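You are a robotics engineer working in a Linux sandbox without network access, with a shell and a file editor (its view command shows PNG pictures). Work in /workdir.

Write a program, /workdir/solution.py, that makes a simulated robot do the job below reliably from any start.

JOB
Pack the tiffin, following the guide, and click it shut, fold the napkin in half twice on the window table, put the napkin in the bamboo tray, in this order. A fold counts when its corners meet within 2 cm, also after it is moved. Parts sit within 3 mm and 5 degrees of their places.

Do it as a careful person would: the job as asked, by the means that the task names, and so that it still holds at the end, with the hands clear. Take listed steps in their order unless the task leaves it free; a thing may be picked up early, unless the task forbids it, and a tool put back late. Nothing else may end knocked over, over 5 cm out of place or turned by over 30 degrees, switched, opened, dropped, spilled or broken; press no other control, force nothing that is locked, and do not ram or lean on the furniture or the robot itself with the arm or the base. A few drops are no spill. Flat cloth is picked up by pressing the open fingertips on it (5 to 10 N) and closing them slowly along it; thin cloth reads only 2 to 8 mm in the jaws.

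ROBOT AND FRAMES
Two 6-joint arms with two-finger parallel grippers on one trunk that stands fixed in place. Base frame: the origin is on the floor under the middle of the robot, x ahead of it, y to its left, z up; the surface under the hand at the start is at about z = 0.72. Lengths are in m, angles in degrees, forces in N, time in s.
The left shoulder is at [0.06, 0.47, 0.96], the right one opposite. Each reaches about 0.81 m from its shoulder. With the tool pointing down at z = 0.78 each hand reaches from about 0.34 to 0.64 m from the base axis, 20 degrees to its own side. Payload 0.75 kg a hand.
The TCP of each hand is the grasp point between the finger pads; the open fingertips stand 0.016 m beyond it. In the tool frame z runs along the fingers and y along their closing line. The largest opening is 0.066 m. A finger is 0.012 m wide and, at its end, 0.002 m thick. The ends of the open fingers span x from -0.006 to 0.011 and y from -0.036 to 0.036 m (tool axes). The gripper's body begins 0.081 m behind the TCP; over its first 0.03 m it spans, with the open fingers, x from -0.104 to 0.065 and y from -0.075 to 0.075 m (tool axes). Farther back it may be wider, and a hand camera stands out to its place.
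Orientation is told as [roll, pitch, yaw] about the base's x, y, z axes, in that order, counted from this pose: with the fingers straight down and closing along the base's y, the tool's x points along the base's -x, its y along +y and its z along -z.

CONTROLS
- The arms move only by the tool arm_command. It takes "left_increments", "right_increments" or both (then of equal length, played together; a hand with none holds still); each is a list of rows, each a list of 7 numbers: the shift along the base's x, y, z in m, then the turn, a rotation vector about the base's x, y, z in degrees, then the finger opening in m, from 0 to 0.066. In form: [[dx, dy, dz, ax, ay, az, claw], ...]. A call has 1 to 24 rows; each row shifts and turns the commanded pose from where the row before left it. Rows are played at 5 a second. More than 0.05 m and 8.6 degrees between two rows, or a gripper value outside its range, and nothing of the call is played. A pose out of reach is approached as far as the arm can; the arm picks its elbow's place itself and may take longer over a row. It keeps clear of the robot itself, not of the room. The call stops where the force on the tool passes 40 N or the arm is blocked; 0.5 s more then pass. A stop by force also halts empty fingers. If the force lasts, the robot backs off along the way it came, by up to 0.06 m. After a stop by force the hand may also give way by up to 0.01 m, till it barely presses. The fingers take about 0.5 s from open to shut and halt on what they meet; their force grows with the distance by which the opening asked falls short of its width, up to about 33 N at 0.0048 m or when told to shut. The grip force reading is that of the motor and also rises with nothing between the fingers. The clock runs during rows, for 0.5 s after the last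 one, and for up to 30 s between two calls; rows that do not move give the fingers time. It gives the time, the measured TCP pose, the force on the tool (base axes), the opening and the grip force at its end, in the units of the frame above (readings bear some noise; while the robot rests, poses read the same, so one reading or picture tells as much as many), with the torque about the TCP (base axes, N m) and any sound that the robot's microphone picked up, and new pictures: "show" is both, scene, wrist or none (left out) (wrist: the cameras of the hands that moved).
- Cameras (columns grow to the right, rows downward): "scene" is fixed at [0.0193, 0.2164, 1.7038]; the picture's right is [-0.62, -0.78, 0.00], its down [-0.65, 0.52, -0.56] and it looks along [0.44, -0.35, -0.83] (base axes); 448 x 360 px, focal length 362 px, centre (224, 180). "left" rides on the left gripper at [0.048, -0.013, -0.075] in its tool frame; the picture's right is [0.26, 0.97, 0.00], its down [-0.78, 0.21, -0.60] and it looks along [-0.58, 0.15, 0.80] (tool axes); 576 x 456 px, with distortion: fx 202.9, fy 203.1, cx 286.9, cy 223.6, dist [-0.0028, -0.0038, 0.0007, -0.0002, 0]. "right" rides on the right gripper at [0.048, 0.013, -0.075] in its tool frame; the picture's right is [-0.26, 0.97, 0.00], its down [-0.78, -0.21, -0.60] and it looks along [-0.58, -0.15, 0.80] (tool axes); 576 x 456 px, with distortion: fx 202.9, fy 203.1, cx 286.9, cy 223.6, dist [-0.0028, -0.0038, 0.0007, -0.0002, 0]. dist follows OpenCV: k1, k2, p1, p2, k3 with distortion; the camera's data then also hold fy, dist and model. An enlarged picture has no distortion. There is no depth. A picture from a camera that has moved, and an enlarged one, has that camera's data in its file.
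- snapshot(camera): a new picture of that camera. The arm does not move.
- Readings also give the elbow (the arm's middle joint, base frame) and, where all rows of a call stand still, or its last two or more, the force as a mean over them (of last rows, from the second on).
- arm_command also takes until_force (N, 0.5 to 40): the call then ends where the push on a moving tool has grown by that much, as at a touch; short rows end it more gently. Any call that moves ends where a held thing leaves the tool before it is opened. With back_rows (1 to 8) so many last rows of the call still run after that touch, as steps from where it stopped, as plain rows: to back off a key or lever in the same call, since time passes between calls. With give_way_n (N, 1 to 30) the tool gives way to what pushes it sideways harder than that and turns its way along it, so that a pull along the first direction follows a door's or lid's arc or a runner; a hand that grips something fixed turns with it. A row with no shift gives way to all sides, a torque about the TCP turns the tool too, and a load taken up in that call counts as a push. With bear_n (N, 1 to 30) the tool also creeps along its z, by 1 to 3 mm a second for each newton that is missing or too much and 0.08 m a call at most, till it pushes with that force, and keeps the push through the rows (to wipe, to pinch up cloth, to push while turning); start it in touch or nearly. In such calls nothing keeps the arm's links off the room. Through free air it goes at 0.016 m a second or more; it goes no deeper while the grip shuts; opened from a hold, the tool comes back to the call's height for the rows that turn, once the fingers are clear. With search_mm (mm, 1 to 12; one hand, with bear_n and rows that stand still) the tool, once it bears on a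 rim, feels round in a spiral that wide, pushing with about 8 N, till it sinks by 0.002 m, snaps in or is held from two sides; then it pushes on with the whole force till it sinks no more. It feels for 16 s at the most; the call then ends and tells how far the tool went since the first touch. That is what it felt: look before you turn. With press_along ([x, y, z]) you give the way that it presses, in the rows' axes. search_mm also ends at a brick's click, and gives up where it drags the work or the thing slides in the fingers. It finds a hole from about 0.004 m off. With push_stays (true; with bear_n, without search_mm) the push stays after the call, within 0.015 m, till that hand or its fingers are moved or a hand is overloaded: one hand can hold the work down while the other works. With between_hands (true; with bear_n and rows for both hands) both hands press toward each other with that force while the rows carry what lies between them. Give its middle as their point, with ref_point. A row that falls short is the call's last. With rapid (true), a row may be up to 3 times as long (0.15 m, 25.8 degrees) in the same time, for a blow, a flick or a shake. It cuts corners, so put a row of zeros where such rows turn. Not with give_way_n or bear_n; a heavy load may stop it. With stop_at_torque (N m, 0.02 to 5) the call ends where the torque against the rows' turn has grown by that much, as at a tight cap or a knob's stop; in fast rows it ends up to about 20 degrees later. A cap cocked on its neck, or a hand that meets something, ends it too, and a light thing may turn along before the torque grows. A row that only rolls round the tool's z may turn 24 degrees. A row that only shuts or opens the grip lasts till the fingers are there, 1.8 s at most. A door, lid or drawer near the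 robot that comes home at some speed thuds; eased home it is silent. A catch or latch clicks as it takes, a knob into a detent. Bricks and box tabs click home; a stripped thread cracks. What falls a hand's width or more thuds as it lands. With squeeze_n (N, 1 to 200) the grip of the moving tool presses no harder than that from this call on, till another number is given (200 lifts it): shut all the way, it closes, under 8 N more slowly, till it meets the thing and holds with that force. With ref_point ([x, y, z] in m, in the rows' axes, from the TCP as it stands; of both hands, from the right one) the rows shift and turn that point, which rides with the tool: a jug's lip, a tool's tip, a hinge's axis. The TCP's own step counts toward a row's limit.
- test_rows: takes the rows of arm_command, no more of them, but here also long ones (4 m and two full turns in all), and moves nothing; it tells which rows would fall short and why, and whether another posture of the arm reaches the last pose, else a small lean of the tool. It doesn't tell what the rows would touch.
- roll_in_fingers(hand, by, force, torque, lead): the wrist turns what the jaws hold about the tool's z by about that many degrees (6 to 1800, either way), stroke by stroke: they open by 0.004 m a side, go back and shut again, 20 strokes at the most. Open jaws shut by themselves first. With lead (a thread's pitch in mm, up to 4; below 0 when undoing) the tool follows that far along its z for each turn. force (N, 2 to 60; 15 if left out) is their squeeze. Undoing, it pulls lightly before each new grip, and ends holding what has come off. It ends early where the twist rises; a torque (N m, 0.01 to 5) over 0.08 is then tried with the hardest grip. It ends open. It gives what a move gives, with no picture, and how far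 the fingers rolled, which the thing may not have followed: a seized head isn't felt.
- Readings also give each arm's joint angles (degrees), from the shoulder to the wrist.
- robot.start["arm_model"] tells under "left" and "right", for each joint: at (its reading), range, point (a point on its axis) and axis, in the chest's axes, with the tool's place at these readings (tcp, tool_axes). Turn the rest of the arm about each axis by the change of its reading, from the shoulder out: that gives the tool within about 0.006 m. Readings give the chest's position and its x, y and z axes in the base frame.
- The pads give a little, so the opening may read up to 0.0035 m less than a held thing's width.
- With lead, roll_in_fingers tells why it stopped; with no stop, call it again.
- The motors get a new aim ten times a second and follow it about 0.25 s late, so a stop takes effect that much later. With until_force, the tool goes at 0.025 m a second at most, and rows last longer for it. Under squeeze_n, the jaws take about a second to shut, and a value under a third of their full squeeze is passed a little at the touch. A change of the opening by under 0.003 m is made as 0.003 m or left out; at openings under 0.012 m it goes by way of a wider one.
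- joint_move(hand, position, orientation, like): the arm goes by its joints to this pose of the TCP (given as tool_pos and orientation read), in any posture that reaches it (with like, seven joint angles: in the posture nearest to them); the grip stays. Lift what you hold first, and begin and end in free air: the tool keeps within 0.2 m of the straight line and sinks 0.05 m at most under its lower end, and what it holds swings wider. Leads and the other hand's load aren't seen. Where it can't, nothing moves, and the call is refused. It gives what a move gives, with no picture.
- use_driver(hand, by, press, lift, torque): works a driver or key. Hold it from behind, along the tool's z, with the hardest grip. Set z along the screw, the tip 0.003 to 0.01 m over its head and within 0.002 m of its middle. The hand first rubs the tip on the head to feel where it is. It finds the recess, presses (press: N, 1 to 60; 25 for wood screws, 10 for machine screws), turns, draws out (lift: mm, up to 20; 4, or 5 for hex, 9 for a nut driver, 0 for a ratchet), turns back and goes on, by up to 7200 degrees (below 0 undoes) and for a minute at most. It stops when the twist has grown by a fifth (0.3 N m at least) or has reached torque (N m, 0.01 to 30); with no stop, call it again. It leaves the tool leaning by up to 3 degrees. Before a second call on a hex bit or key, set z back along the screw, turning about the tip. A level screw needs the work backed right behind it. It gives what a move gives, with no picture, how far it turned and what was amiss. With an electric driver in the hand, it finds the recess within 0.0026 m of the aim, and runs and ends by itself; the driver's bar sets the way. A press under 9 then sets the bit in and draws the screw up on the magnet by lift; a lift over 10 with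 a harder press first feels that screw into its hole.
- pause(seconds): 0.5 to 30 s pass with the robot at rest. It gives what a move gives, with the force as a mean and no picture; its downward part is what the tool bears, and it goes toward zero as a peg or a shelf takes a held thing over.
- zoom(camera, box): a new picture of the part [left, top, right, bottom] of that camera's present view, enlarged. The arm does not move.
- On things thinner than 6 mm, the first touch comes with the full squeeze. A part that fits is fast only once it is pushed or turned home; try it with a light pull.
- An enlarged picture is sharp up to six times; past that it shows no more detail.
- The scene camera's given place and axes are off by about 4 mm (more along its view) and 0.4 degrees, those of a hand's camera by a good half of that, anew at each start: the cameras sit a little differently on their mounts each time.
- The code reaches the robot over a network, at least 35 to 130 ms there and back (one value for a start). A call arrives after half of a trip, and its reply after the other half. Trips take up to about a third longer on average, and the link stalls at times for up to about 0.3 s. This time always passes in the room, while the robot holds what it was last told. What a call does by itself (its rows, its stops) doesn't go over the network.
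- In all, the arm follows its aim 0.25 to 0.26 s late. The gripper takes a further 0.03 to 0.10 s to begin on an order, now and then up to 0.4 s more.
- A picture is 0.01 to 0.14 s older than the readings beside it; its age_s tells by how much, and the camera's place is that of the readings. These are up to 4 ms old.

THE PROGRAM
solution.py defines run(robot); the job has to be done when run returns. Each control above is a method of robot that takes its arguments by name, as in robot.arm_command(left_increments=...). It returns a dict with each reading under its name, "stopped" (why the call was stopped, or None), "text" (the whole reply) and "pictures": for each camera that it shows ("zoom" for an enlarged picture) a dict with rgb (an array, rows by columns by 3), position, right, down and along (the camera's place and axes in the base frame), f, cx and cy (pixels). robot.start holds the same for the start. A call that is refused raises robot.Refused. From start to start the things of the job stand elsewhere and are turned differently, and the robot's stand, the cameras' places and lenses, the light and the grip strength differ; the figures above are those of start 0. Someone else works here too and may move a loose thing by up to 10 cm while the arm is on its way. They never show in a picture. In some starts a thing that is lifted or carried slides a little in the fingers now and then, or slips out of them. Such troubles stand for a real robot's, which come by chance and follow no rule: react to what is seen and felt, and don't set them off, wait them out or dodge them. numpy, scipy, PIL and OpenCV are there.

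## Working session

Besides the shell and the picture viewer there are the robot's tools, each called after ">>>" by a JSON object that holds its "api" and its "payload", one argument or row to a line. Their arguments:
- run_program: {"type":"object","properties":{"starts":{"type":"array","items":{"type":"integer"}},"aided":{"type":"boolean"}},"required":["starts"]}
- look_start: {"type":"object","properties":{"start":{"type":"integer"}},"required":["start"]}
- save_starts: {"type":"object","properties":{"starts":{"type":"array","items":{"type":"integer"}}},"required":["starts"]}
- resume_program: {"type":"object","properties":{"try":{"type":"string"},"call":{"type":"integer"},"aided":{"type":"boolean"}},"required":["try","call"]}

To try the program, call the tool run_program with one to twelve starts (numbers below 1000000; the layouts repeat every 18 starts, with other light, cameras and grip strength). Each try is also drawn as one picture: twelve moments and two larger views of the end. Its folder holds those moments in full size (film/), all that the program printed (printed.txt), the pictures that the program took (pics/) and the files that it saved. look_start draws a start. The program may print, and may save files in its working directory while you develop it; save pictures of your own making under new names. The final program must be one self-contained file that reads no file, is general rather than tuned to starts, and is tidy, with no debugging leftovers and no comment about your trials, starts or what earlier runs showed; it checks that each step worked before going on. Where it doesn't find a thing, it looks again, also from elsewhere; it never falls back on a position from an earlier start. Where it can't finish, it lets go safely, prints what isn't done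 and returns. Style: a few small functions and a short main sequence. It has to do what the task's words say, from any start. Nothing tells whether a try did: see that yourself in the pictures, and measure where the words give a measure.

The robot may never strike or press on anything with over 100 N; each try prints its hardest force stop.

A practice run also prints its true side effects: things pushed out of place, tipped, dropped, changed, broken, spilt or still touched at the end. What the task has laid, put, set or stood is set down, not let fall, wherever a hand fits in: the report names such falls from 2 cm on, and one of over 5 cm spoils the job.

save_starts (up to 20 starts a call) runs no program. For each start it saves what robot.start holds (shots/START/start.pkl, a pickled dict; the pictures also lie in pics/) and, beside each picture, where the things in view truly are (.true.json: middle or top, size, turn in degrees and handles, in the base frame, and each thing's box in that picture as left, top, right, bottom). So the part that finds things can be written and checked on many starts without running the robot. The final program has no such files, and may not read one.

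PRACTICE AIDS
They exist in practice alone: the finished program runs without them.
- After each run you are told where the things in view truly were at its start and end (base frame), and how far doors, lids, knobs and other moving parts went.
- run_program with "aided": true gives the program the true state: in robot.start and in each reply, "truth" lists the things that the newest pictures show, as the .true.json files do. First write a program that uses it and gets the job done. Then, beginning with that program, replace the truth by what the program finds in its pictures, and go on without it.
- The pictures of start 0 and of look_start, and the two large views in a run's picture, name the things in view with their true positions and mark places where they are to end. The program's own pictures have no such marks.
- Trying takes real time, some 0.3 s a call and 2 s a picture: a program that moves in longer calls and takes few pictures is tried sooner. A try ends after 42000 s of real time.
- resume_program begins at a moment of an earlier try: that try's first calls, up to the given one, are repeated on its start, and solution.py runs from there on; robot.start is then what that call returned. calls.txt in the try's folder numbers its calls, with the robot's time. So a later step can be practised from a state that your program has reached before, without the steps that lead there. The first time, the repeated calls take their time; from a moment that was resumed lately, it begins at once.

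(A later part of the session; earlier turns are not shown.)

```bash
cd /workdir && cat src/10_head.py src/20_arm.py
```

```text
"""Pack the tiffin, fold the napkin twice and lay it in the bamboo tray."""
import cv2
import numpy as np
from scipy.ndimage import map_coordinates
from scipy.optimize import least_squares
from scipy.spatial.transform import Rotation

TABLE_Z, BOARD_Z, TRAY_FLOOR = 0.720, 0.729, 0.733
BOARD_HALF = np.array([0.165, 0.300])
OPEN = 0.066
TIP = np.array([0.004, 0.0, 0.016])            # the fingertips' middle, in tool axes
UP = np.array([0.0, 0.0, 1.0])
DOWN_POSE = np.diag([-1.0, 1.0, -1.0])


class Trouble(Exception):
    """A step that cannot be finished."""


# ---------------------------------------------------------------- geometry

def turn(vector):
    return Rotation.from_rotvec(vector).as_matrix()


def turn_between(a, b):
    """The rotation vector, in base axes, that takes orientation a to b."""
    return Rotation.from_matrix(b @ a.T).as_rotvec()


def heading(angle):
    return np.array([np.cos(angle), np.sin(angle), 0.0])


def bearing(vector):
    return np.arctan2(vector[1], vector[0])


def wrap(angle, period=2 * np.pi):
    return (angle + period / 2) % period - period / 2


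def unit(v):
    return v / np.linalg.norm(v, axis=-1, keepdims=True)


def limited(vector, most):
    return vector * most / max(most, np.linalg.norm(vector))


def at(point, z):
    return np.array([point[0], point[1], z])


def gap(a, b):
    """The distance between two points on the plan."""
    return float(np.hypot(a[0] - b[0], a[1] - b[1]))


def hand_pose(yaw, lean=0.0, toward=0.0):
    """Fingers down, turned by yaw; their tips then swung by lean toward a bearing."""
    return turn(lean * np.cross(heading(toward), UP)) @ turn(yaw * UP) @ DOWN_POSE



def tip_pose(tip, rot):
    """The pose of the TCP that puts the fingertips at tip."""
    return tip - rot @ TIP, rot

# ---------------------------------------------------------------- arms

class Arm:
    """One arm. Poses are true ones: the readings corrected by the calibrated joint offsets."""
    JOINTS = [0, 1, 3, 4, 5, 6]
    FRICTION = np.radians([0.27, 0.60, 0.42, 0.12, 0.18, 0.22])   # command lead that starts a joint

    def __init__(self, robot, side):
        self.robot, self.side = robot, side
        model, chest = robot.start["arm_model"][side], np.array(robot.start["chest position"])
        self.zero = np.radians(model["at"])[self.JOINTS]
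        self.limits = np.radians(model["range"])[self.JOINTS]
        self.points = np.array(model["point"])[self.JOINTS] + chest
        self.axes = unit(np.array(model["axis"])[self.JOINTS])
        self.tcp = np.array(model["tcp"]) + chest
        self.tool = Rotation.from_matrix(np.transpose(model["tool_axes"])).as_matrix()
        self.shoulder = self.points[1]
        self.offsets, self.mount, self.lead = np.zeros(6), np.zeros(6), np.zeros(6)
        self.opening = OPEN
        self.read(robot.start)

    def forward(self, q):
        """Tool position, orientation and Jacobian at joint angles q."""
        rot, shift, axes, points = np.eye(3), np.zeros(3), [], []
        for axis, point, step in zip(self.axes, self.points, turn(self.axes * (q - self.zero)[:, None])):
            axes.append(rot @ axis)
            points.append(rot @ point + shift)
            shift, rot = rot @ (point - step @ point) + shift, rot @ step
        pos = rot @ self.tcp + shift
        return pos, rot @ self.tool, np.hstack([np.cross(axes, pos - points), axes]).T

    def inverse(self, pos, rot, q):
        for _ in range(30):
            p, r, jac = self.forward(q)
            error = np.r_[pos - p, turn_between(r, rot)]
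            if np.abs(error).max() < 2e-5:
                return q
            step = np.linalg.solve(jac.T @ jac + 1e-5 * np.eye(6), jac.T @ error)
            q = q + step / max(1.0, np.abs(step).max() / 0.4)
        return None

    def read(self, reply):
        self.reply = reply
        rot = Rotation.from_euler("xyz", reply[f"{self.side}_orientation"], degrees=True).as_matrix()
        q = np.radians(reply[f"{self.side}_joint angles"])[self.JOINTS]
        pos, model_rot, jac = self.forward(q)
        error = np.r_[reply[f"{self.side}_tool_pos"] - pos, turn_between(model_rot, rot @ DOWN_POSE)]
        weight = np.array([1, 1, 1, 0.1, 0.1, 0.1])
        self.q = q + np.linalg.lstsq(np.vstack([jac * weight[:, None], 0.1 * np.eye(6)]),
                                     np.r_[error * weight, np.zeros(6)], rcond=None)[0]
        self.width = reply[f"{self.side}_width"]
        self.force = np.array(reply[f"{self.side}_ft_force"])

    @property
    def pos(self):
        return self.forward(self.q + self.offsets)[0]

    @property
    def rot(self):
        return self.forward(self.q + self.offsets)[1]

    @property
    def tip(self):
        """The middle between the fingertips."""
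        return self.pos + self.rot @ TIP

    def trace(self, poses, q=None):
        """Joint readings along a list of poses, or None if the arm cannot follow them."""
        path = [(self.q if q is None else q) + self.offsets]
        for pos, rot in poses:
            path.append(self.inverse(pos, rot, path[-1]))
            if path[-1] is None or (np.abs(path[-1] - self.limits.T) < 0.03).any():
                return None
        return np.array(path[1:]) - self.offsets

    def line(self, pos, rot, step=0.03):
        """Poses on the straight way from here to a pose; the wrist rolls the way that its range allows."""
        p, r = self.pos, self.rot
        goal = self.posture(pos, rot)
        roll = 0.0 if goal is None else (goal - self.q - self.offsets)[5] * (self.axes[5] @ self.tool[:, 2])
        spin = turn_between(r @ turn(roll * UP), rot)
        angle = np.linalg.norm(spin + roll * r[:, 2]) if abs(roll) < 0.3 else np.linalg.norm(spin) + abs(roll)
        count = int(max(np.linalg.norm(pos - p) / step, angle / np.radians(7))) + 1
        return [(p + (pos - p) * k, turn(spin * k) @ r @ turn(roll * k * UP)) for k in np.arange(1, count + 1) / count]

    def posture(self, pos, rot, margin=0.03):
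        """The joint angles, elbow up, that reach a pose with this much to spare; or None."""
        q = np.array([0.0, 0.3, 1.5, 0.0, 1.2, 0.0])
        q[0] = self.axes[0, 2] * bearing(pos - 0.2 * rot[:, 2] - self.shoulder)
        _, near, jac = self.forward(q)
        q[5] = turn_between(near, rot) @ jac[3:, 5]
        q = self.inverse(pos, rot, q)
        if q is None:
            return None
        q[5] = wrap(q[5])
        inside = (q > self.limits[:, 0] + margin).all() and (q < self.limits[:, 1] - margin).all()
        return q if inside else None

    def reaching(self, tip, yaw, toward=None, least=0.0):
        """The pose with the fingertips at tip, leaning toward a bearing no more than the reach asks."""
        toward = bearing(tip - self.shoulder) if toward is None else toward
        for lean in np.arange(least, 1.0, 0.04):
            pos, rot = tip_pose(tip, hand_pose(yaw, lean, toward))
            q = self.posture(pos, rot, margin=0.06)
            if q is not None and q[2] > 0.55:
                break
        return pos, rot

    def rows(self, path):
        """Increments along a joint path, each joint led by its friction; and the last aim."""
        last, rows = self.q, []
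        pos, rot, _ = self.forward(last + self.lead)
        for q in path:
            self.lead = np.clip(self.lead + 8 * (q - last), -self.FRICTION, self.FRICTION)
            p, r, _ = self.forward(q + self.lead)
            shift, spin = limited(p - pos, 0.049), limited(turn_between(rot, r), 0.148)
            rows.append([*shift, *np.degrees(spin), self.opening])
            last, pos, rot = q, pos + shift, turn(spin) @ rot
        return rows, last + self.lead

    def follow(self, poses, **options):
        return follow({self: poses}, **options)

    def move(self, pos, rot=None, step=0.03, within=None, **options):
        """Go straight to a pose; with `within`, correct until the TCP is that near."""
        rot = self.rot if rot is None else rot
        self.follow(self.line(pos, rot, step), **options)
        for _ in range(6 if within else 0):
            if self.reply["stopped"] or np.linalg.norm(self.pos - pos) < within:
                break
            self.follow(self.line(pos, rot, step))
        return self.reply

    def grip(self, opening, rows=1, **options):
        """Take the fingers to an opening in so many rows."""
        start, self.opening = min(self.width, OPEN), opening
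        return play({self: [[0] * 6 + [w] for w in np.linspace(start, opening, rows + 1)[1:]]}, **options)


def play(rows, **options):
    """Play the rows of one arm, or of both at once."""
    arms = list(rows)
    for first in range(0, len(rows[arms[0]]), 24):
        increments = {f"{arm.side}_increments": rows[arm][first:first + 24] for arm in arms}
        reply = arms[0].robot.arm_command(**increments, **options)
        if reply["stopped"]:
            break
    for arm in arms:
        arm.read(reply)
    return reply


def follow(poses, **options):
    """Take one arm, or both in step, through closely spaced poses."""
    plans = {}
    for arm, way in poses.items():
        path = arm.trace(way)
        if path is None:
            raise Trouble(f"the {arm.side} arm cannot reach {np.round(way[-1][0], 3)}")
        plans[arm] = arm.rows(path)
    reply = play({arm: rows for arm, (rows, _) in plans.items()}, **options)
    for arm, (_, aim) in plans.items():
        arm.lead = np.clip(aim - arm.q, -1.3 * arm.FRICTION, 1.3 * arm.FRICTION) * (not reply["stopped"])
    return reply


def sweep(ways, step=0.02):
    """Take one arm, or both in step, through poses that may lie far apart."""
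    last, poses = [(arm.pos, arm.rot) for arm in ways], {arm: [] for arm in ways}
    for goals in zip(*ways.values()):
        legs = [(pos, rot, goal[0] - pos, turn_between(rot, goal[1])) for (pos, rot), goal in zip(last, goals)]
        count = 1 + int(max(max(np.linalg.norm(shift) / step, np.linalg.norm(spin) / 0.11) for *_, shift, spin in legs))
        for arm, (pos, rot, shift, spin) in zip(ways, legs):
            poses[arm] += [(pos + shift * k, turn(spin * k) @ rot) for k in np.arange(1, count + 1) / count]
        last = goals
    return follow(poses)


def settle(goals, within=0.002):
    """Bring one hand, or both, to rest at poses."""
    for _ in range(5):
        sweep({arm: [goal] for arm, goal in goals.items()})
        if all(np.linalg.norm(arm.pos - pos) < within for arm, (pos, _) in goals.items()):
            break
```

```bash
cd /workdir && cat src/30_view.py src/40_calib.py src/50_things.py
```

```text
# ---------------------------------------------------------------- pictures

# One finger in tool axes, y counted outward from the jaw's face: its outline, and the
# three straight edges that the hand camera sees against the room.
FINGER_PARTS = ([(0.009, 0, 0.016), (-0.001, 0, 0.016), (0.009, 0.002, 0.016),
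                 (-0.023, 0.004, -0.055), (0.019, 0.003, -0.036), (0.019, 0.021, -0.036)],
                [(0.026, 0.003, -0.041), (0.026, 0.028, -0.041), (-0.021, 0.004, -0.05), (0.026, 0.006, -0.06),
                 (0.026, 0.028, -0.06), (-0.018, 0.005, -0.078), (0.018, 0.028, -0.074)])
FINGER_EDGES = np.array([[(-0.0011, -0.0006, 0.0144), (-0.0209, 0.0045, -0.0447)],
                         [(0.0087, -0.0003, 0.0153), (-0.0005, -0.0007, 0.0144)],
                         [(0.0083, 0.0018, 0.0155), (0.0170, 0.0168, -0.0247)]])


def finger_points(points, side, width):
    return (np.asarray(points) + [0, width / 2, 0]) * [1, side, 1]


class View:
    """A picture without distortion, and the true place of its camera."""

    def __init__(self, picture, arm=None):
        self.f, self.middle = picture["f"], np.array([picture["cx"], picture["cy"]]) - 0.5
        rgb = np.asarray(picture["rgb"], np.float32)
        if picture.get("dist") is not None:
            lens = [np.array([[self.f, 0, self.middle[0]], [0, fy, self.middle[1]], [0, 0, 1]])
                    for fy in (picture.get("fy", self.f), self.f)]
            rgb = cv2.undistort(rgb, lens[0], np.array(picture["dist"], float), None, lens[1])
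        self.rgb = cv2.GaussianBlur(rgb, (0, 0), 0.7)
        self.pos = np.array(picture["position"], float)
        self.rot = Rotation.from_matrix(np.transpose([picture[k] for k in ("right", "down", "along")])).as_matrix()
        self.free = np.zeros(rgb.shape[:2], np.float32)
        self.free[3:-3, 3:-3] = 1
        self.layers = np.dstack([self.tints(), 0.5 * self.warmth(), 0.25 * np.log(self.light() + 20)])
        self.arm = arm
        if arm:
            self.q, self.width = arm.q, arm.width
            pos, rot, _ = arm.forward(self.q)
            self.seat = (self.pos - pos) @ rot, rot.T @ self.rot
            self.place(arm.offsets, arm.mount)
            for side in (-1, 1):
                for part in FINGER_PARTS:
                    self.hide(self.from_tool(finger_points(part, side, self.width)), self.f / 50)

    def place(self, offsets, mount):
        self.tcp, self.tool, _ = self.arm.forward(self.q + offsets)
        self.pos = self.tcp + self.tool @ (self.seat[0] + mount[:3])
        self.rot = self.tool @ turn(mount[3:]) @ self.seat[1]

    def from_tool(self, points):
        return self.tcp + points @ self.tool.T

    def project(self, points):
        local = (points - self.pos) @ self.rot
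        return self.f * local[..., :2] / np.maximum(local[..., 2:], 1e-3) + self.middle

    def ground(self, pixels, z):
        """Where the rays of these pixels meet the level z."""
        flat = (np.asarray(pixels) - self.middle) / self.f
        rays = np.concatenate([flat, np.ones_like(flat[..., :1])], -1) @ self.rot.T
        return self.pos + rays * (z - self.pos[2]) / np.minimum(rays[..., 2:], -1e-3)

    def hide(self, points, margin=0):
        """Mark what lies behind the hull of these points as not seen."""
        hull = cv2.convexHull(np.int32(np.clip(self.project(points), -3000, 3000)))
        cv2.fillConvexPoly(self.free, hull, 0)
        cv2.polylines(self.free, [hull], True, 0, 1 + int(2 * margin))

    def light(self):
        return self.rgb.mean(2)

    def warmth(self):
        """From about -0.3 (the board) over 0 (steel) and 0.4 (wood) to 0.7 (a laddoo)."""
        return (self.rgb[..., 0] - self.rgb[..., 2]) / (self.rgb[..., 0] + self.rgb[..., 2] + 10)

    def tints(self):
        """Red against blue and green against both, in units of the light around."""
        red, green, blue = np.moveaxis(self.rgb, 2, 0)
        around = cv2.blur(self.light(), (31, 31)) + 30
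        return np.dstack([(red - blue) / around, (2 * green - red - blue) / around])


def look(arm):
    """A new view from a hand's camera."""
    return View(arm.robot.snapshot(camera=arm.side)["pictures"][arm.side], arm)


def overview(robot, centre, half):
    """An enlarged view from the scene camera of what lies this near to a point."""
    scene = View(robot.start["pictures"]["scene"])
    pixels = scene.project(centre + half * np.array([heading(a) for a in np.arange(8) * np.pi / 4]))
    size = scene.rgb.shape[1::-1]
    box = [*np.clip(pixels.min(0), 0, size), *np.clip(pixels.max(0), 0, size)]
    return View(robot.zoom(camera="scene", box=[float(side) for side in box])["pictures"]["zoom"])


def sample(image, pixels):
    """An image's values at pixels of any shape; zero outside it."""
    if image.ndim == 3:
        return np.stack([sample(image[..., k], pixels) for k in range(image.shape[2])], -1)
    return map_coordinates(image, [pixels[..., 1], pixels[..., 0]], order=1)


def normals(pixels, inside):
    """Unit normals of a convex outline in a picture, pointing away from a pixel inside."""
    along = np.gradient(pixels, axis=0)
    across = unit(along[:, ::-1] * [1, -1] + 1e-9)
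    return across * np.sign(((pixels - inside) * across).sum(1, keepdims=True))


def find_edges(image, pixels, outward, reach, least):
    """The steepest step within reach of each pixel along its normal, and whether it is clear.

    A grey image has to rise outward; in an image of several layers any change counts.
    """
    steps = np.arange(-reach - 1.5, reach + 1.6, 0.5)
    profile = sample(image, pixels[:, None] + outward[:, None] * steps[:, None])
    rise = profile[:, 4:] - profile[:, :-4]
    if rise.ndim == 3:
        rise = np.linalg.norm(rise, axis=2)
    best, rows = rise[:, 1:-1].argmax(1) + 1, np.arange(len(pixels))
    before, peak, after = rise[rows, best - 1], rise[rows, best], rise[rows, best + 1]
    shift = steps[best + 2] + 0.25 * (after - before) / np.maximum(2 * peak - before - after, 1e-6)
    clear = (peak > least) & (peak >= np.maximum(before, after))
    return pixels + outward * np.where(clear, shift, 0)[:, None], clear


def finger_marks(view, reach):
    """Points on the fingers' edges in tool axes, the pixels that show them, and their normals."""
    points, found, across, light = [], [], [], view.light()
    for side in (-1, 1):
        inside = view.project(view.from_tool(finger_points((0.002, 0.003, -0.005), side, view.width)))
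        for (a, b), count in zip(FINGER_EDGES, (10, 4, 10)):
            edge = finger_points(a + (b - a) * np.linspace(0.2, 0.8, count)[:, None], side, view.width)
            pixels = view.project(view.from_tool(edge))
            outward = normals(pixels, inside)
            pixels, clear = find_edges(np.sqrt(light), pixels, outward, reach, 1.0)
            points.append(edge[clear]), found.append(pixels[clear]), across.append(outward[clear])
    return np.vstack(points), np.vstack(found), np.vstack(across)


# ---------------------------------------------------------------- calibration

class Plan:
    """A grid on the table; pictures are laid on it as seen from above."""

    def __init__(self, centre, half, cell):
        half = np.broadcast_to(half, 2)
        self.cell = cell
        self.xy = np.stack(np.meshgrid(*[c + np.arange(-h, h, cell) for c, h in zip(centre, half)], indexing="ij"), -1)

    def lay(self, view, image, z):
        """An image on this grid at level z, and where the view really sees it."""
        pixels = np.float32(view.project(np.dstack([self.xy, np.full(self.xy.shape[:2], z)])))
        return [cv2.remap(np.float32(layer), pixels, None, cv2.INTER_LINEAR) for layer in (image, view.free)]

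    def stencil(self, half, yaw=0.0):
        """Coordinates along and across a heading, on a patch of this grid."""
        steps = np.arange(-int(half / self.cell), int(half / self.cell) + 1) * self.cell
        x, y = np.meshgrid(steps, steps, indexing="ij")
        return x * np.cos(yaw) + y * np.sin(yaw), y * np.cos(yaw) - x * np.sin(yaw)

    def best(self, score):
        index = np.unravel_index(score.argmax(), score.shape)
        return self.xy[index], float(score[index])


def mean_under(image, shape):
    return cv2.filter2D(np.float32(image), -1, np.float32(shape / np.abs(shape).sum()), borderType=cv2.BORDER_CONSTANT)


def find_board(view):
    """The board's x, y and turn, to a centimetre or so, or None."""
    plan, found = Plan((0.5, -0.3), (0.45, 0.8), 0.005), []
    warmth, seen = plan.lay(view, view.warmth(), BOARD_Z)
    blue = seen * (warmth < -0.12)
    for yaw in np.radians(np.arange(-30, 31, 2)):
        along, across = plan.stencil(0.4, yaw)
        beyond = np.maximum(np.abs(along) - BOARD_HALF[0], np.abs(across) - BOARD_HALF[1])
        score = mean_under(blue - 0.2 * seen * (warmth > 0.1), beyond < 0) - mean_under(blue, (beyond > 0) & (beyond < 0.04))
        xy, value = plan.best(score)
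        found.append((value, *xy, yaw))
    return np.array(max(found)[1:]) if max(found)[0] > 0.1 else None


def on_board(board, points):
    return points @ turn(board[2] * UP).T + at(board, 0)


def board_marks(view, board, reach):
    """Points on the board's outline in its own axes, the pixels that show them, and their normals."""
    points, found, across = [], [], []
    warmth, tint, inside = view.warmth(), view.tints()[..., 0], view.project(at(board, BOARD_Z))
    camera = (view.pos - at(board, 0)) @ turn(board[2] * UP)
    for axis, side in ((0, -1), (0, 1), (1, -1), (1, 1)):
        along = np.arange(0.01 - BOARD_HALF[1 - axis], BOARD_HALF[1 - axis], 0.008)
        edge = np.full((len(along), 3), TABLE_Z if side * camera[axis] > BOARD_HALF[axis] else BOARD_Z)
        edge[:, axis], edge[:, 1 - axis] = side * BOARD_HALF[axis], along
        pixels = view.project(on_board(board, edge))
        outward = normals(pixels, inside)
        pixels, clear = find_edges(np.clip(warmth, -0.15, 0.15) if reach > 8 else tint, pixels, outward, reach, 0.1)
        for step in (-5, -3, 3, 5):
            beside = pixels + step * outward
            clear &= (np.sign(step) * sample(warmth, beside) > 0.04) & (sample(view.free, beside) > 0.5)
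        points.append(edge[clear]), found.append(pixels[clear]), across.append(outward[clear])
    return np.vstack(points), np.vstack(found), np.vstack(across)


def calibrate(arm, views, board, board_spread):
    """Fit the arm's joint offsets, its camera's mount and the board's place to the edges in these views."""
    spread = np.r_[np.radians([1.5, 1.5, 1.5, 3, 3, 3]), [0.002] * 3, [0.002] * 3, board_spread]
    first = np.r_[np.zeros(12), board]
    readings = [arm.forward(view.q)[0] for view in views]

    def misfit(x, marks):
        errors = [(x - first) / spread]
        for view, reading, (rim, fingers) in zip(views, readings, marks):
            view.place(x[:6], x[6:12])
            errors.append((view.tcp - reading) / 0.006)
            for points, (_, pixels, outward) in ((on_board(x[12:], rim[0]), rim), (view.from_tool(fingers[0]), fingers)):
                miss = ((view.project(points) - pixels) * outward).sum(1)
                errors.append(miss / (1 + (miss / softness) ** 2) ** 0.25)
        return np.concatenate(errors)

    x = np.r_[arm.offsets, arm.mount, board]
    for reach in (30, 20, 12, 6, 3, 3):
        softness = reach / 8
        marks = [(board_marks(view, x[12:], reach), finger_marks(view, min(reach, 12))) for view in views]
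        x = least_squares(misfit, x, x_scale=spread, args=(marks,), max_nfev=12).x
    errors = misfit(x, marks)
    arm.offsets, arm.mount = x[:6], x[6:12]
    return x[12:], sum(len(rim[0]) for rim, _ in marks), float(np.median(np.abs(errors)))


# ---------------------------------------------------------------- things

def ring(radius, z=0.0, count=72):
    angles = np.linspace(0, 2 * np.pi, count, endpoint=False)
    return np.c_[radius * np.cos(angles), radius * np.sin(angles), np.full(count, z)]


TIN_RADIUS, LADDOO_RADIUS = 0.056, 0.0185
# Per kind: the points whose hull is its outline, and how high their origin lies over its foot.
SHAPES = {
    "yellow tin": (ring(TIN_RADIUS), 0.046),
    "red tin": (ring(TIN_RADIUS), 0.046),
    "green tin": (ring(TIN_RADIUS), 0.052),
    "lid": (ring(TIN_RADIUS), 0.009),
    "roti": (np.vstack([ring(0.012, end, 36)[:, [2, 0, 1]] * [1, 1, 0.85] for end in (-0.033, 0.033)]), 0.010),
    "laddoo": (np.vstack([ring(LADDOO_RADIUS * np.cos(a), LADDOO_RADIUS * np.sin(a), 40)
                          for a in np.linspace(-1.1, 1.5, 20)]), 0.0168),
}
RESTING = np.array([0.02, 0.02, 0.0007, 0.002, 0.002, 0.5])      # how far a first guess may be off
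IN_HAND = np.array([0.01, 0.01, 0.01, 0.2, 0.2, 0.2])


class Thing:
    def __init__(self, kind, pos, rot=np.eye(3)):
        self.kind, self.pos, self.rot = kind, np.array(pos, float), rot
        self.body, self.height = SHAPES[kind]
        self.support = 0.0

    def points(self):
        return self.pos + self.body @ self.rot.T

    def outline(self, view, count=60):
        """Points spread evenly along its outline in a view: in its own axes, as pixels, their normals."""
        pixels = view.project(self.points())
        hull = cv2.convexHull(np.float32(pixels), returnPoints=False)[:, 0]
        hull = np.r_[hull, hull[0]]
        length = np.r_[0, np.cumsum(np.linalg.norm(np.diff(pixels[hull], axis=0), axis=1))]
        marks = (np.arange(count) + 0.5) / count * length[-1]
        own = np.transpose([np.interp(marks, length, axis) for axis in self.body[hull].T])
        pixels = view.project(self.pos + own @ self.rot.T)
        return own, pixels, normals(pixels, view.project(self.pos))

    def marks(self, view, reach):
        """Its outline's points with a clear edge in reach; and how many are in sight at all."""
        own, pixels, outward = self.outline(view)
        seen = sample(view.free, pixels) > 0.5
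        found, clear = find_edges(view.layers, pixels, outward, reach, 0.12)
        clear &= seen & (sample(view.free, found) > 0.5)
        return own[clear], found[clear], outward[clear], seen.sum()

    def fit(self, views, spread=RESTING, reach=0.006):
        """Move it onto the edges in these views; support tells what share of its outline they bear out."""
        pos, rot, x = self.pos, self.rot, np.zeros(6)

        def misses(x):
            self.pos, self.rot = pos + x[:3], turn(x[3:]) @ rot
            return np.concatenate([((view.project(self.pos + own @ self.rot.T) - found) * outward).sum(1)
                                   for view, (own, found, outward, _) in zip(views, marks)])

        def misfit(x):
            miss = misses(x)
            return np.r_[miss / np.sqrt(1 + (miss / softness) ** 2), 0.7 * x / spread]

        scales = [view.f / np.linalg.norm(view.pos - pos) for view in views]
        for share in (1, 0.6, 0.3, 0.15, 0.15):
            marks = [self.marks(view, max(2.5, share * reach * scale)) for view, scale in zip(views, scales)]
            softness = max(0.8, share * reach * np.mean(scales) / 2)
            x = least_squares(misfit, x, x_scale=spread, max_nfev=8).x
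        self.miss = misses(x)
        self.support = (np.abs(self.miss) < 1.0).sum() / max(25, sum(mark[3] for mark in marks))
        return self
```

```bash
cd /workdir && cat src/70_napkin.py; cat t_common.py; cat t8.py; cat build.sh
```

```text
# ---------------------------------------------------------------- the napkin

NAPKIN = 0.26
BARE = 0.010                   # how far outside the cloth the shoving finger starts
NEAREST = 0.250                # the robot's body keeps the fingers from a cloth's edge nearer than this


def disc(radius):
    return cv2.getStructuringElement(cv2.MORPH_ELLIPSE, (2 * int(radius) + 1,) * 2)


class Cloth:
    """Where some views show the napkin, on a plan round a point."""

    def __init__(self, views, centre, half=0.16, z=TABLE_Z + 0.002):
        self.plan = Plan(centre[:2], half, 0.001)
        votes = sum(self.vote(view, z) for view in views)
        mask = cv2.morphologyEx(np.uint8(votes > 0), cv2.MORPH_OPEN, disc(2))
        self.mask = cv2.morphologyEx(mask, cv2.MORPH_CLOSE, disc(4)) > 0
        self.points = self.plan.xy[self.mask]
        rim = self.mask & (cv2.dilate(np.uint8((votes < 0) & ~self.mask), disc(1)) > 0)
        slope = np.stack(np.gradient(cv2.GaussianBlur(np.float32(self.mask), (0, 0), 3)), -1)
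        self.rim, self.outward = self.plan.xy[rim], -unit(slope[rim] + 1e-9)

    def vote(self, view, z):
        """Above 0 for cloth (red checks, and what is not as yellow as wood beside them), below 0 for none."""
        rgb, seen = self.plan.lay(view, view.rgb, z)
        red, green, blue = np.moveaxis(rgb, 2, 0)
        total = rgb.sum(2) + 20
        seen = (seen > 0.5) & (total > 0.3 * np.percentile(total, 95))
        yellow = (green - blue) / total
        checks = cv2.erode(np.uint8(seen & ((red - 2 * green + blue) / total > 0.1)), disc(2))
        if checks.sum() < 50:
            return -1.0 * seen
        near = cv2.dilate(checks, disc(26)) > 0
        pale = np.median(yellow[seen & (cv2.morphologyEx(checks, cv2.MORPH_CLOSE, disc(14)) > 0)])
        wood = np.float32(seen & (yellow > pale + 0.025))
        around = cv2.blur(yellow * wood, (61, 61)) / (cv2.blur(wood, (61, 61)) + 1e-6)
        cloth = near & (yellow < pale + np.maximum(0.025, 0.5 * (around - pale)))
        return seen * np.where(cloth | (checks > 0), 1.0, -0.9)

    def corner(self, guess, u, v, within=0.05):
        """The corner near a guess whose edges run inward along u and v; or None."""
        axes = np.array([u[:2], v[:2]])
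        local = (self.points - guess[:2]) @ axes.T
        local = local[np.abs(local).max(1) < within]
        if len(local) < 300:
            return None
        rim, spot = (self.rim - guess[:2]) @ axes.T, local[local.sum(1).argmin()]
        for reach in (0.03, 0.012):
            for k in (0, 1):
                along = rim[:, 1 - k] - spot[1 - k]
                on = (self.outward @ axes[k] < -0.8) & (np.abs(rim[:, k] - spot[k]) < reach) & (along > -0.01) & (along < 0.04)
                if on.sum() < 8:
                    return None
                nearest = np.argsort(along[on])[:22]
                spot[k] = np.median(rim[on, k][nearest])
        return at(guess[:2] + spot @ axes, TABLE_Z)

    def edge(self, point, inward, within=0.03):
        """Where the outermost layer begins, on a finger's way inward through a point."""
        offset = self.points - point[:2]
        along, across = offset @ inward[:2], offset @ np.cross(UP, inward)[:2]
        along = along[(np.abs(across) < 0.008) & (np.abs(along) < within)]
        return point + inward * np.percentile(along, 1) if len(along) > 50 else point

    def box(self):
        """The middle, the two sides and the turn (within 45 degrees) of the rectangle round it."""
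        middle, sides, degrees = cv2.minAreaRect(np.float32(self.points))
        quarters = round(degrees / 90)
        return at(middle, TABLE_Z), np.array(sides[::-1] if quarters % 2 else sides), np.radians(degrees - 90 * quarters)


def survey(left, right, table_edge):
    """With both arms out of the way: the napkin's middle, its two sides and its turn."""
    settle({left: left.reaching(at((0.30, 0.50), 0.92), 0.0), right: right.reaching(at((0.36, -0.28), 0.97), 0.0)}, 0.05)
    centre = at((table_edge + 0.22, 0.10), TABLE_Z)
    box = Cloth([overview(left.robot, centre, 0.33)], centre, 0.33).box()
    DEBUG("survey %s" % (box,))
    return box


def slide_napkin(arm, middle, shift):
    """Press the open fingertips on the napkin and draw it along the table."""
    arm.opening = OPEN
    pos, rot = arm.reaching(middle + 0.08 * unit(shift) + 0.02 * UP, wrap(bearing(shift), np.pi))
    arm.move(pos + 0.06 * UP, rot)
    arm.move(pos, rot, within=0.004)
    count = int(np.linalg.norm(shift) / 0.008) + 1
    play({arm: [[0] * 6 + [OPEN]] * 8 + [[*shift / count, 0, 0, 0, OPEN]] * count}, bear_n=3, press_along=[0, 0, -1])
    settle({arm: (arm.pos + 0.08 * UP, arm.rot)}, 0.01)


def squeeze(hands, inward, opening, force, tilts):
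    """Press the fingertips down and change the opening while each hand's inner finger stays put.

    The hands tilt from the first of two angles to the second, so that the outer finger stays down.
    Returns where the inner fingers came to bear.
    """
    press, axis, pins = dict(bear_n=force, press_along=[0, 0, -1]), np.cross(inward, UP), {}
    for _ in range(4):
        play({arm: [[0] * 6 + [arm.opening]] * 8 for arm in hands}, **press)
        pins = pins or {arm: arm.tip + inward * arm.width / 2 for arm in hands}
        print("   pressed", [(arm.tip.round(4), np.degrees(arm.rot[:, 2] @ inward).round(1)) for arm in hands])
        rows = {}
        for arm in hands:
            widths = np.r_[arm.opening, np.linspace(arm.opening, opening, 11)]
            angles = np.r_[0, np.interp(np.linspace(0, 1, 11) ** 2, (0, 1), tilts) - arm.rot[:, 2] @ inward]
            places = [-inward * w / 2 - turn(a * axis) @ arm.rot @ TIP for w, a in zip(widths, angles)]
            rows[arm] = np.c_[np.diff(places, axis=0), np.outer(np.degrees(np.diff(angles)), axis), widths[1:]].tolist()
            rows[arm] += [[0] * 6 + [opening]] * 3
        stopped = play(rows, **press)["stopped"]
        for arm in hands:
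            arm.opening = arm.width if stopped and arm.width > 0.008 else opening
        if not stopped:
            break
    print("   shut", [(arm.tip.round(4), np.degrees(arm.rot[:, 2] @ inward).round(1), arm.width) for arm in hands])
    return pins


def pinch(edges, inward, pose, depth):
    """Take all layers at points of an edge: one finger pins them, the other shoves them up against it.

    pose(arm, tip) gives a hand's pose. Returns where the cloth was pinned.
    """
    goals = {}
    for arm, edge in edges.items():
        arm.opening = depth + BARE
        middle = edge + inward * (depth - arm.opening / 2) + 0.018 * UP
        goals[arm] = tip_pose(middle, turn(0.04 * np.cross(inward, UP)) @ pose(arm, middle)[1])
    settle(goals)
    pins = squeeze(edges, inward, 0.0, 7, (0.045, 0.09))
    settle({arm: (arm.pos + 0.02 * UP, arm.rot) for arm in edges}, 0.006)
    DEBUG("pinched")
    return pins


def lay_off(hands, inward):
    """Let pinched cloth go where the fingers are, and smooth out what they had gathered."""
    squeeze(hands, inward, 0.06, 2, (0.0, 0.0))
    settle({arm: (arm.pos + 0.04 * UP, arm.rot) for arm in hands}, 0.006)
    DEBUG("let go")
    for arm in hands:
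        arm.opening = 0.006
    settle({arm: (arm.pos + 0.03 * inward, arm.rot) for arm in hands}, 0.004)
    settle({arm: (arm.pos - 0.025 * UP, arm.rot) for arm in hands}, 0.01)
    squeeze(hands, inward, 0.06, 2, (0.0, 0.0))
    settle({arm: (arm.pos + 0.07 * UP, arm.rot) for arm in hands}, 0.01)
    DEBUG("smoothed")


def find_corners(guesses, inward):
    """The corners at one end of the napkin, each as the hand above it sees it; and what that hand sees."""
    across, found = np.cross(UP, inward), {}
    for (arm, guess), sign in zip(guesses.items(), (1, -1)):
        cloth = Cloth([look(arm)], guess)
        found[arm] = cloth.corner(guess, inward, -sign * across), cloth
        print("corner", arm.side, guess.round(3), found[arm][0])
        if found[arm][0] is None:
            raise Trouble("a corner of the napkin is not in sight")
    return found


def take_corners(guesses, inward, pose, depth, inset):
    """Pinch the two corners of one end, left and right. Returns each hand's hold, inward and leftward of its corner."""
    across, goals = np.cross(UP, inward), {}
    for arm, guess in guesses.items():
        arm.opening = depth + BARE
        tip = guess + inward * depth / 2 + 0.065 * UP
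        goals[arm] = pose(arm, tip - 0.02 * at(pose(arm, tip)[1][:, 0], 0))
    settle({arm: (pos + 0.05 * UP, rot) for arm, (pos, rot) in goals.items()}, 0.05)
    settle(goals, 0.01)
    found = find_corners(guesses, inward)
    edges = {arm: cloth.edge(corner - sign * inset * across, inward) for (arm, (corner, cloth)), sign in zip(found.items(), (1, -1))}
    pins = pinch(edges, inward, pose, depth)
    return {arm: np.array([inward, across]) @ (pins[arm] - found[arm][0]) for arm in guesses}


def fold(holds, pose, bottom, back):
    """Hang the napkin up, lay it down from `bottom` along `back`, and bring the held corners onto the lower ones.

    pose(arm, tip, angle) gives a hand's pose while the napkin runs toward that bearing.
    """
    left, right = holds
    span, depth = gap(left.tip, right.tip) - 0.004, np.mean([hold[0] for hold in holds.values()])
    start, first, hanging = at(left.tip + right.tip, 2 * TABLE_Z) / 2, bearing(left.tip - right.tip) - np.pi / 2, NAPKIN - depth
    print("holds", list(holds.values()), span)

    def carry(places):
        sweep({arm: [pose(arm, middle + sign * span / 2 * heading(angle + np.pi / 2), angle) for middle, angle in places]
               for arm, sign in ((left, 1), (right, -1))})

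    def over(along, height):
        return bottom + back * along + UP * height, bearing(back)

    top = start + 0.07 * heading(first) + (hanging + 0.025) * UP
    carry([(start + 0.025 * heading(first) + 0.08 * UP, first)]
          + [(top + (over(-0.015, hanging + 0.025)[0] - top) * k, first + (bearing(back) - first) * k) for k in np.linspace(0, 1, 6)])
    DEBUG("hang")
    carry([over(0.02, hanging - 0.012), over(0.08, hanging - 0.07), over(0.15, hanging - 0.13)])
    DEBUG("laid")
    carry([over(0.125, hanging - 0.135), over(depth + 0.042, 0.055)])
    found = find_corners({arm: at(arm.tip, TABLE_Z) - back * (depth + 0.042) - np.cross(UP, back) * holds[arm][1] for arm in holds}, back)
    across = unit(found[left][0] - found[right][0])
    back = np.cross(across, UP)
    spots = {arm: found[arm][0] + holds[arm] @ [back, across] for arm in holds}
    sweep({arm: [pose(arm, spots[arm] + 0.012 * back + 0.03 * UP, bearing(back))] for arm in holds})
    settle({arm: pose(arm, spots[arm] + 0.018 * UP, bearing(back)) for arm in holds})
    DEBUG("down")
    lay_off(holds, back)


def near_corners(left, right, box):
    """The two corners of a rectangle's near end, by the hand that takes each; and the way inward."""
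    middle, sides, angle = box
    end = middle - heading(angle) * sides[0] / 2
    return {arm: end + sign * heading(angle + np.pi / 2) * sides[1] / 2 for arm, sign in ((left, 1), (right, -1))}, heading(angle)


def first_fold(left, right, box, table_edge):
    """Take the near corners, turn the hanging napkin to the right and fold it there."""
    def pose(arm, tip, angle=box[2]):
        low = tip[2] < TABLE_Z + 0.04
        return arm.reaching(tip, angle + np.pi / 2, angle + np.pi / 2 if low else None)

    holds = take_corners(*near_corners(left, right, box), pose, 0.028, 0.014)
    fold(holds, pose, at((max(NEAREST, table_edge) + 0.022 + NAPKIN / 2, 0.085), TABLE_Z), heading(-np.pi / 2))


def second_fold(left, right, box, table_edge):
    """Take the near end of the half napkin, hands leaning apart, and fold it where it lies."""
    def pose(arm, tip, angle=box[2]):
        quarter = np.pi / 2 if arm is left else -np.pi / 2
        return arm.reaching(tip, angle + quarter, angle - quarter, 0.3)

    holds = take_corners(*near_corners(left, right, box), pose, 0.048, 0.022)
    fold(holds, pose, at((max(NEAREST, table_edge) + 0.025, 0.0), TABLE_Z), heading(0))


def carry_to_tray(arm, box, tray):
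    """Pinch the folded napkin at its last crease and draw it into the tray."""
    middle, sides, angle = box
    inward, depth = -heading(angle), 0.048

    def pose(arm, tip, angle=angle):
        return arm.reaching(tip, angle + np.pi / 2, angle + np.pi / 2)

    guess = middle - inward * sides[0] / 2
    arm.opening = depth + BARE
    settle({arm: pose(arm, guess + inward * depth / 2 + 0.04 * heading(angle + np.pi / 2) + 0.1 * UP)}, 0.01)
    middle, sides, _ = Cloth([look(arm)], middle).box()
    print("quarter", middle, sides)
    pinch({arm: middle - inward * sides[0] / 2}, inward, pose, depth)
    ahead, hanging = heading(tray[2]), sides[0] - depth
    near = at(tray, TRAY_FLOOR) - ahead * sides[0] / 2
    sweep({arm: [pose(arm, arm.tip + 0.03 * inward + 0.06 * UP), pose(arm, arm.tip + 0.04 * inward + 0.15 * UP)]})
    DEBUG("lifted")
    sweep({arm: [pose(arm, near + along * ahead + height * UP, tray[2]) for along, height in ((0.0, 0.15), (0.0, hanging + 0.03))]})
    DEBUG("over tray")
    sweep({arm: [pose(arm, near + along * ahead + height * UP, tray[2]) for along, height in ((0.02, hanging - 0.005), (hanging - 0.01, 0.025))]}, 0.012)
    settle({arm: pose(arm, near + hanging * ahead + 0.016 * UP, tray[2])})
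    DEBUG("in tray")
    lay_off([arm], -ahead)

import pickle, os
np.set_printoptions(suppress=True,precision=3,linewidth=200)
NAME={'laddoo sweet':'laddoo','roti roll':'roti','red tiffin tin':'red tin','green tiffin tin':'green tin','yellow rice tin':'yellow tin','tiffin lid':'lid'}
D=np.radians
class Dev:
    def __init__(s,robot,state=None):
        s.robot=robot; s.T=[]; s.log=[]
        if hasattr(robot,'arm_command'):
            inner=robot.arm_command
            def logged(**o):
                r=inner(**o); odd=[l for l in r['text'].split('\n') if l.strip() and not l.startswith(('left_','right_','chest','t:','left joints allow','right joints allow','stops so far'))]
                if odd: print('  !! t=%.1f'%r['t'],odd)
                return r
            robot.arm_command=logged
        if state:
            st=pickle.load(open(state,'rb')); now=robot.start; robot.start=dict(now,arm_model=st['model']); s.T=st['T']; s.board=st['board']
        s.R,s.L=Arm(robot,'right'),Arm(robot,'left'); s.note(robot.start)
        if state: s.R.offsets,s.R.mount=st['R']; s.L.offsets,s.L.mount=st['L']; s.R.opening=st.get('opening',OPEN)
    def note(s,r):
        new=r.get('truth',[]); s.T=[o for o in s.T if o['name'] not in [n['name'] for n in new]]+new
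    def look(s,arm=None,tag=''):
        arm=arm or s.R; r=s.robot.snapshot(camera=arm.side); s.note(r); s.log.append(dict(tag=tag,side=arm.side,q=arm.q.copy(),width=arm.width,pic=r['pictures'][arm.side],truth=r.get('truth'))); return View(r['pictures'][arm.side],arm)
    def scene(s,P=None,half=0.1):
        if P is None: r=s.robot.snapshot(camera='scene')
        else:
            s.sv=v=View(s.robot.snapshot(camera='scene')['pictures']['scene']) if not hasattr(s,'sv') else s.sv; u=v.project(np.array(P)); h=half*v.f/np.linalg.norm(v.pos-P)
            r=s.robot.zoom(camera='scene',box=[max(0,u[0]-h*1.25),max(0,u[1]-h),min(448,u[0]+h*1.25),min(360,u[1]+h)])
        s.note(r); return r
    def true(s,name): return [o for o in s.T if NAME.get(o['name'],o['name'])==name]
    def show(s,name): print('   truth',name,[(o['centre'],o.get('yaw'),o.get('tilt')) for o in s.true(name)])
    def thing(s,o):
        tb=s.true('blue board')[0]; k=NAME[o['name']]
        p=on_board(s.board,(at(o['centre'],0)-at(tb['centre'],0))@turn(D(tb['yaw']+90)*UP)); p[2]=o['foot_top_z'][0]+SHAPES[k][1]
        return Thing(k,p,turn(D(o['yaw']+90)*UP))
    def calib(s):
        R=s.R; b=find_board(View(s.robot.start['pictures']['scene'])); V=[]
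        for dx,dy,z,yaw,lean,w in [(0.02,0.17,0.98,0,-15,.066),(0.02,-0.12,0.98,0,-15,.04),(-0.03,-0.12,0.92,-70,0,.066),(-0.03,-0.02,0.92,-100,0,.04),(-0.05,0.05,0.92,80,0,.066),(0.02,0.2,0.9,20,0,.04)]:
            R.opening=w; R.move(at(b[:2]+[dx,dy],z),hand_pose(D(yaw),D(lean),D(yaw))); V.append(s.look(tag='survey'))
        s.board,n,e=calibrate(R,V,b,[.02,.02,.05]); print('calib',np.degrees(R.offsets),R.mount*1e3,n,e)
    def st(s,tag='',arm=None):
        A=arm or s.R; r=A.reply; print(tag,'pos',(A.pos*1e3).round(1),'tilt',np.degrees(A.rot[:2,2]).round(1),'F',A.force,'w',A.width,'gf',r[A.side+'_grip_force'],r['stopped'],[l for l in r['text'].split('\n') if not l.startswith(('left','right','chest','t:'))])
    def save(s):
        pickle.dump(dict(model=s.robot.start['arm_model'],T=s.T,board=s.board if hasattr(s,'board') else None,R=(s.R.offsets,s.R.mount),L=(s.L.offsets,s.L.mount),log=s.log,opening=s.R.opening),open('state.pkl','wb'))
def corners(d):
    return np.array(d.true('napkin')[0]['own_corners'])
def nap(d,tag=''):
    if not d.true('napkin'): return
    o=d.true('napkin')[0]; print('   nap',tag,(np.array(o['own_corners'])*1e3).round().astype(int).tolist(),o['top_z'],o['lies_open'])
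def calibL(d):
    L=d.L; V=[]
    for x,y,z,yaw,lean,w in [(0.36,0.02,0.96,-90,0,.066),(0.45,0.06,0.9,-120,0,.04),(0.33,-0.06,0.92,-50,15,.066),(0.33,0.0,0.95,0,0,.04),(0.35,0.05,0.97,-30,-10,.066)]:
        L.opening=w; L.move(np.array([x,y,z]),hand_pose(D(yaw),D(lean),D(yaw))); V.append(d.look(L,tag='left'))
    b,n,e=calibrate(L,V,d.board,[.0003,.0003,.001]); print('calibL',np.degrees(L.offsets),L.mount*1e3,n,e)
def mine(d,p):
    tb=d.true('blue board')[0]; p=np.array(p,float)
    return on_board(d.board,(p-at(tb['centre'],0))@turn(D(tb['yaw']+90)*UP))

def P(x,y,z): return np.array([x,y,z],float)
X,Y=P(1,0,0),P(0,1,0)
def shot(d,tag,pic=True):
    if pic: d.scene(P(.38,-.05,.75),.25)
    nap(d,tag); print('     L',(d.L.tip*1e3).round(),d.L.width,'R',(d.R.tip*1e3).round(),d.R.width,d.L.reply['stopped'] or d.R.reply['stopped'] or '')
def hook(d):
    def look(arm):
        v=d.look(arm); nap(d); return v
    globals()['look']=look
def napkin_steps(d,steps):
    L,R=d.L,d.R; edge=d.board[0]-.22; d.n=0
    def dbg(tag):
        r=d.scene(P(.4,-.03,.76),.3); cv2.imwrite('z_%02d_%s.png'%(d.n,tag.split()[0]),r['pictures']['zoom']['rgb'][...,::-1]); d.n+=1; shot(d,tag,False)
    globals()['DEBUG']=dbg
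    box=survey(L,R,edge)
    if 1 in steps:
        c,_=near_corners(L,R,box); limit=max(NEAREST,edge+.015); x=min(p[0] for p in c.values())
        if x<limit+.008 or gap(c[R],R.shoulder)>.62:
            slide_napkin(L,box[0],P(limit+.03-x,-c[R][1],0)); box=survey(L,R,edge)
        first_fold(L,R,box,edge); box=survey(L,R,edge); print('CALL fold1 done',R.reply['t'])
    if 2 in steps: second_fold(L,R,box,edge); box=survey(L,R,edge); print('CALL fold2 done',R.reply['t'])
    if 3 in steps:
        t=d.true('bamboo tray')[0]; carry_to_tray(R,box,np.r_[mine(d,t['centre'])[:2],wrap(D(t['yaw']),np.pi/2)]); survey(L,R,edge)
def run(robot):
    d=Dev(robot); L,R=d.L,d.R; hook(d)
    try:
        L.move(P(.3,.2,.95)); d.calib(); R.move(P(.3,-.45,.95),hand_pose(0)); calibL(d)
        napkin_steps(d,[1,2,3])
    finally: d.save()
#!/bin/bash
# usage: build.sh [tail]   (default: src/90_main.py)
cd /workdir; cat src/[1-8]*.py > lib.py; cat lib.py ${1:-src/90_main.py} > solution.py; python3 -m py_compile solution.py
```

```bash
cd /workdir && ls runs/028_start5 runs/028_start14 && cat runs/028_start5/printed.txt && python3 mont.py 4 450 runs/028_start5/z_*.png
```

```text
runs/028_start14:
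calls.txt
film
film.png
pics
printed.txt
solution.py
state.pkl
z_00_survey.png
z_01_pinched.png
z_02_hang.png
z_03_laid.png
z_04_down.png

runs/028_start5:
calls.txt
film
film.png
pics
printed.txt
solution.py
state.pkl
z_00_survey.png
z_01_survey.png
z_02_pinched.png
z_03_hang.png
z_04_laid.png
z_05_down.png
z_06_let.png
calib [-1.978 -0.4    0.468  4.434 -1.176 -1.945] [-1.28  -1.776  3.828  0.434 -0.444  0.074] 245 0.257441716411074
calibL [-0.258 -1.001  1.958 -0.388 -1.751 -3.049] [ 5.423  1.026 -2.624  2.332  1.507 -1.279] 173 0.33308010914866504
   nap survey (array([0.378, 0.091, 0.72 ]), array([0.27 , 0.269]), np.float64(-0.13608313748725046)) [[254, 249, 721], [221, -9, 721], [481, -46, 721], [514, 212, 722]] 0.722 1.0
     L [298. 499. 932.] 0.0659 R [ 359. -281.  968.] 0.04 
   nap survey (array([0.423, 0.109, 0.72 ]), array([0.269, 0.269]), np.float64(-0.14888987969527798)) [[301, 269, 721], [265, 11, 721], [525, -28, 721], [560, 228, 722]] 0.722 1.0
     L [304. 498. 933.] 0.0659 R [ 360. -282.  967.] 0.04 
   nap  [[301, 269, 721], [265, 11, 721], [525, -28, 721], [560, 228, 722]] 0.722 1.0
corner left [0.31  0.262 0.72 ] [0.299 0.273 0.72 ]
   nap  [[301, 269, 721], [265, 11, 721], [525, -28, 721], [560, 228, 722]] 0.722 1.0
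corner right [ 0.27  -0.004  0.72 ] [0.274 0.011 0.72 ]
   pressed [(array([0.307, 0.254, 0.722]), np.float64(2.9)), (array([0.288, 0.028, 0.724]), np.float64(2.8))]
   shut [(array([0.324, 0.25 , 0.722]), np.float64(5.1), 0.0018), (array([0.302, 0.032, 0.72 ]), np.float64(5.3), 0.0022)]
   nap pinched [[329, 264, 747], [289, 13, 740], [517, -24, 721], [551, 234, 722]] 0.752 0.92
     L [326. 253. 741.] 0.0018 R [305.  30. 738.] 0.0021 
holds [array([ 0.03 , -0.017]), array([0.03 , 0.018])] 0.22009380966180156
   nap hang [[527, 93, 969], [276, 99, 976], [257, 106, 744], [515, 86, 729]] 0.988 0.08
     L [514.  96. 960.] 0.0019 R [301.  99. 975.] 0.0022 
   nap laid [[518, -62, 833], [270, -68, 815], [274, 90, 721], [534, 80, 721]] 0.833 0.66
     L [509. -61. 822.] 0.0018 R [293. -68. 813.] 0.0022 
   nap  [[524, 8, 789], [271, 9, 776], [274, 93, 721], [533, 77, 721]] 0.789 0.57
corner left [0.53  0.082 0.72 ] [0.536 0.081 0.72 ]
   nap  [[524, 8, 789], [271, 9, 775], [274, 93, 721], [533, 77, 721]] 0.789 0.57
corner right [0.277 0.081 0.72 ] [0.281 0.09  0.72 ]
   nap down [[528, 46, 746], [275, 59, 740], [274, 93, 721], [533, 77, 721]] 0.752 0.53
     L [516.  51. 736.] 0.0019 R [300.  59. 737.] 0.0022 
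   pressed [(array([0.518, 0.049, 0.733]), np.float64(1.0)), (array([0.301, 0.062, 0.736]), np.float64(-0.7))]
  !! t=106.3 ['right hand out of reach, approached as far as the arm can: row 6 (row 6: joint 2 at its end (1 is at the shoulder); short by 0.002 m and 0.0 degrees)']
   shut [(array([0.523, 0.066, 0.723]), np.float64(-0.1), 0.0304), (array([0.29 , 0.076, 0.727]), np.float64(0.0), 0.0299)]
   nap let go [[535, 57, 737], [294, 85, 725], [279, 95, 721], [536, 67, 721]] 0.737 0.53
     L [522.  67. 758.] 0.0605 R [291.  77. 768.] 0.0598 
Traceback (most recent call last):
  File "solution.py", line 910, in run
    napkin_steps(d,[1,2,3])
    ~~~~~~~~~~~~^^^^^^^^^^^
  File "solution.py", line 902, in napkin_steps
    first_fold(L,R,box,edge); box=survey(L,R,edge); print('CALL fold1 done',R.reply['t'])
    ~~~~~~~~~~^^^^^^^^^^^^^^
  File "solution.py", line 788, in first_fold
    fold(holds, pose, at((max(NEAREST, table_edge) + 0.022 + NAPKIN / 2, 0.085), TABLE_Z), heading(-np.pi / 2))
    ~~~~^^^^^^^^^^^^^^^^^^^^^^^^^^^^^^^^^^^^^^^^^^^^^^^^^^^^^^^^^^^^^^^^^^^^^^^^^^^^^^^^^^^^^^^^^^^^^^^^^^^^^^^
  File "solution.py", line 771, in fold
    lay_off(holds, back)
    ~~~~~~~^^^^^^^^^^^^^
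  File "solution.py", line 706, in lay_off
    settle({arm: (arm.pos + 0.03 * inward, arm.rot) for arm in hands}, 0.004)
    ~~~~~~^^^^^^^^^^^^^^^^^^^^^^^^^^^^^^^^^^^^^^^^^^^^^^^^^^^^^^^^^^^^^^^^^^^
  File "solution.py", line 251, in settle
    sweep({arm: [goal] for arm, goal in goals.items()})
    ~~~~~^^^^^^^^^^^^^^^^^^^^^^^^^^^^^^^^^^^^^^^^^^^^^^
  File "solution.py", line 245, in sweep
    return follow(poses)
  File "solution.py", line 228, in follow
    raise Trouble(f"the {arm.side} arm cannot reach {np.round(way[-1][0], 3)}")
<run_path>.Trouble: the left arm cannot reach [0.52  0.037 0.775]
```

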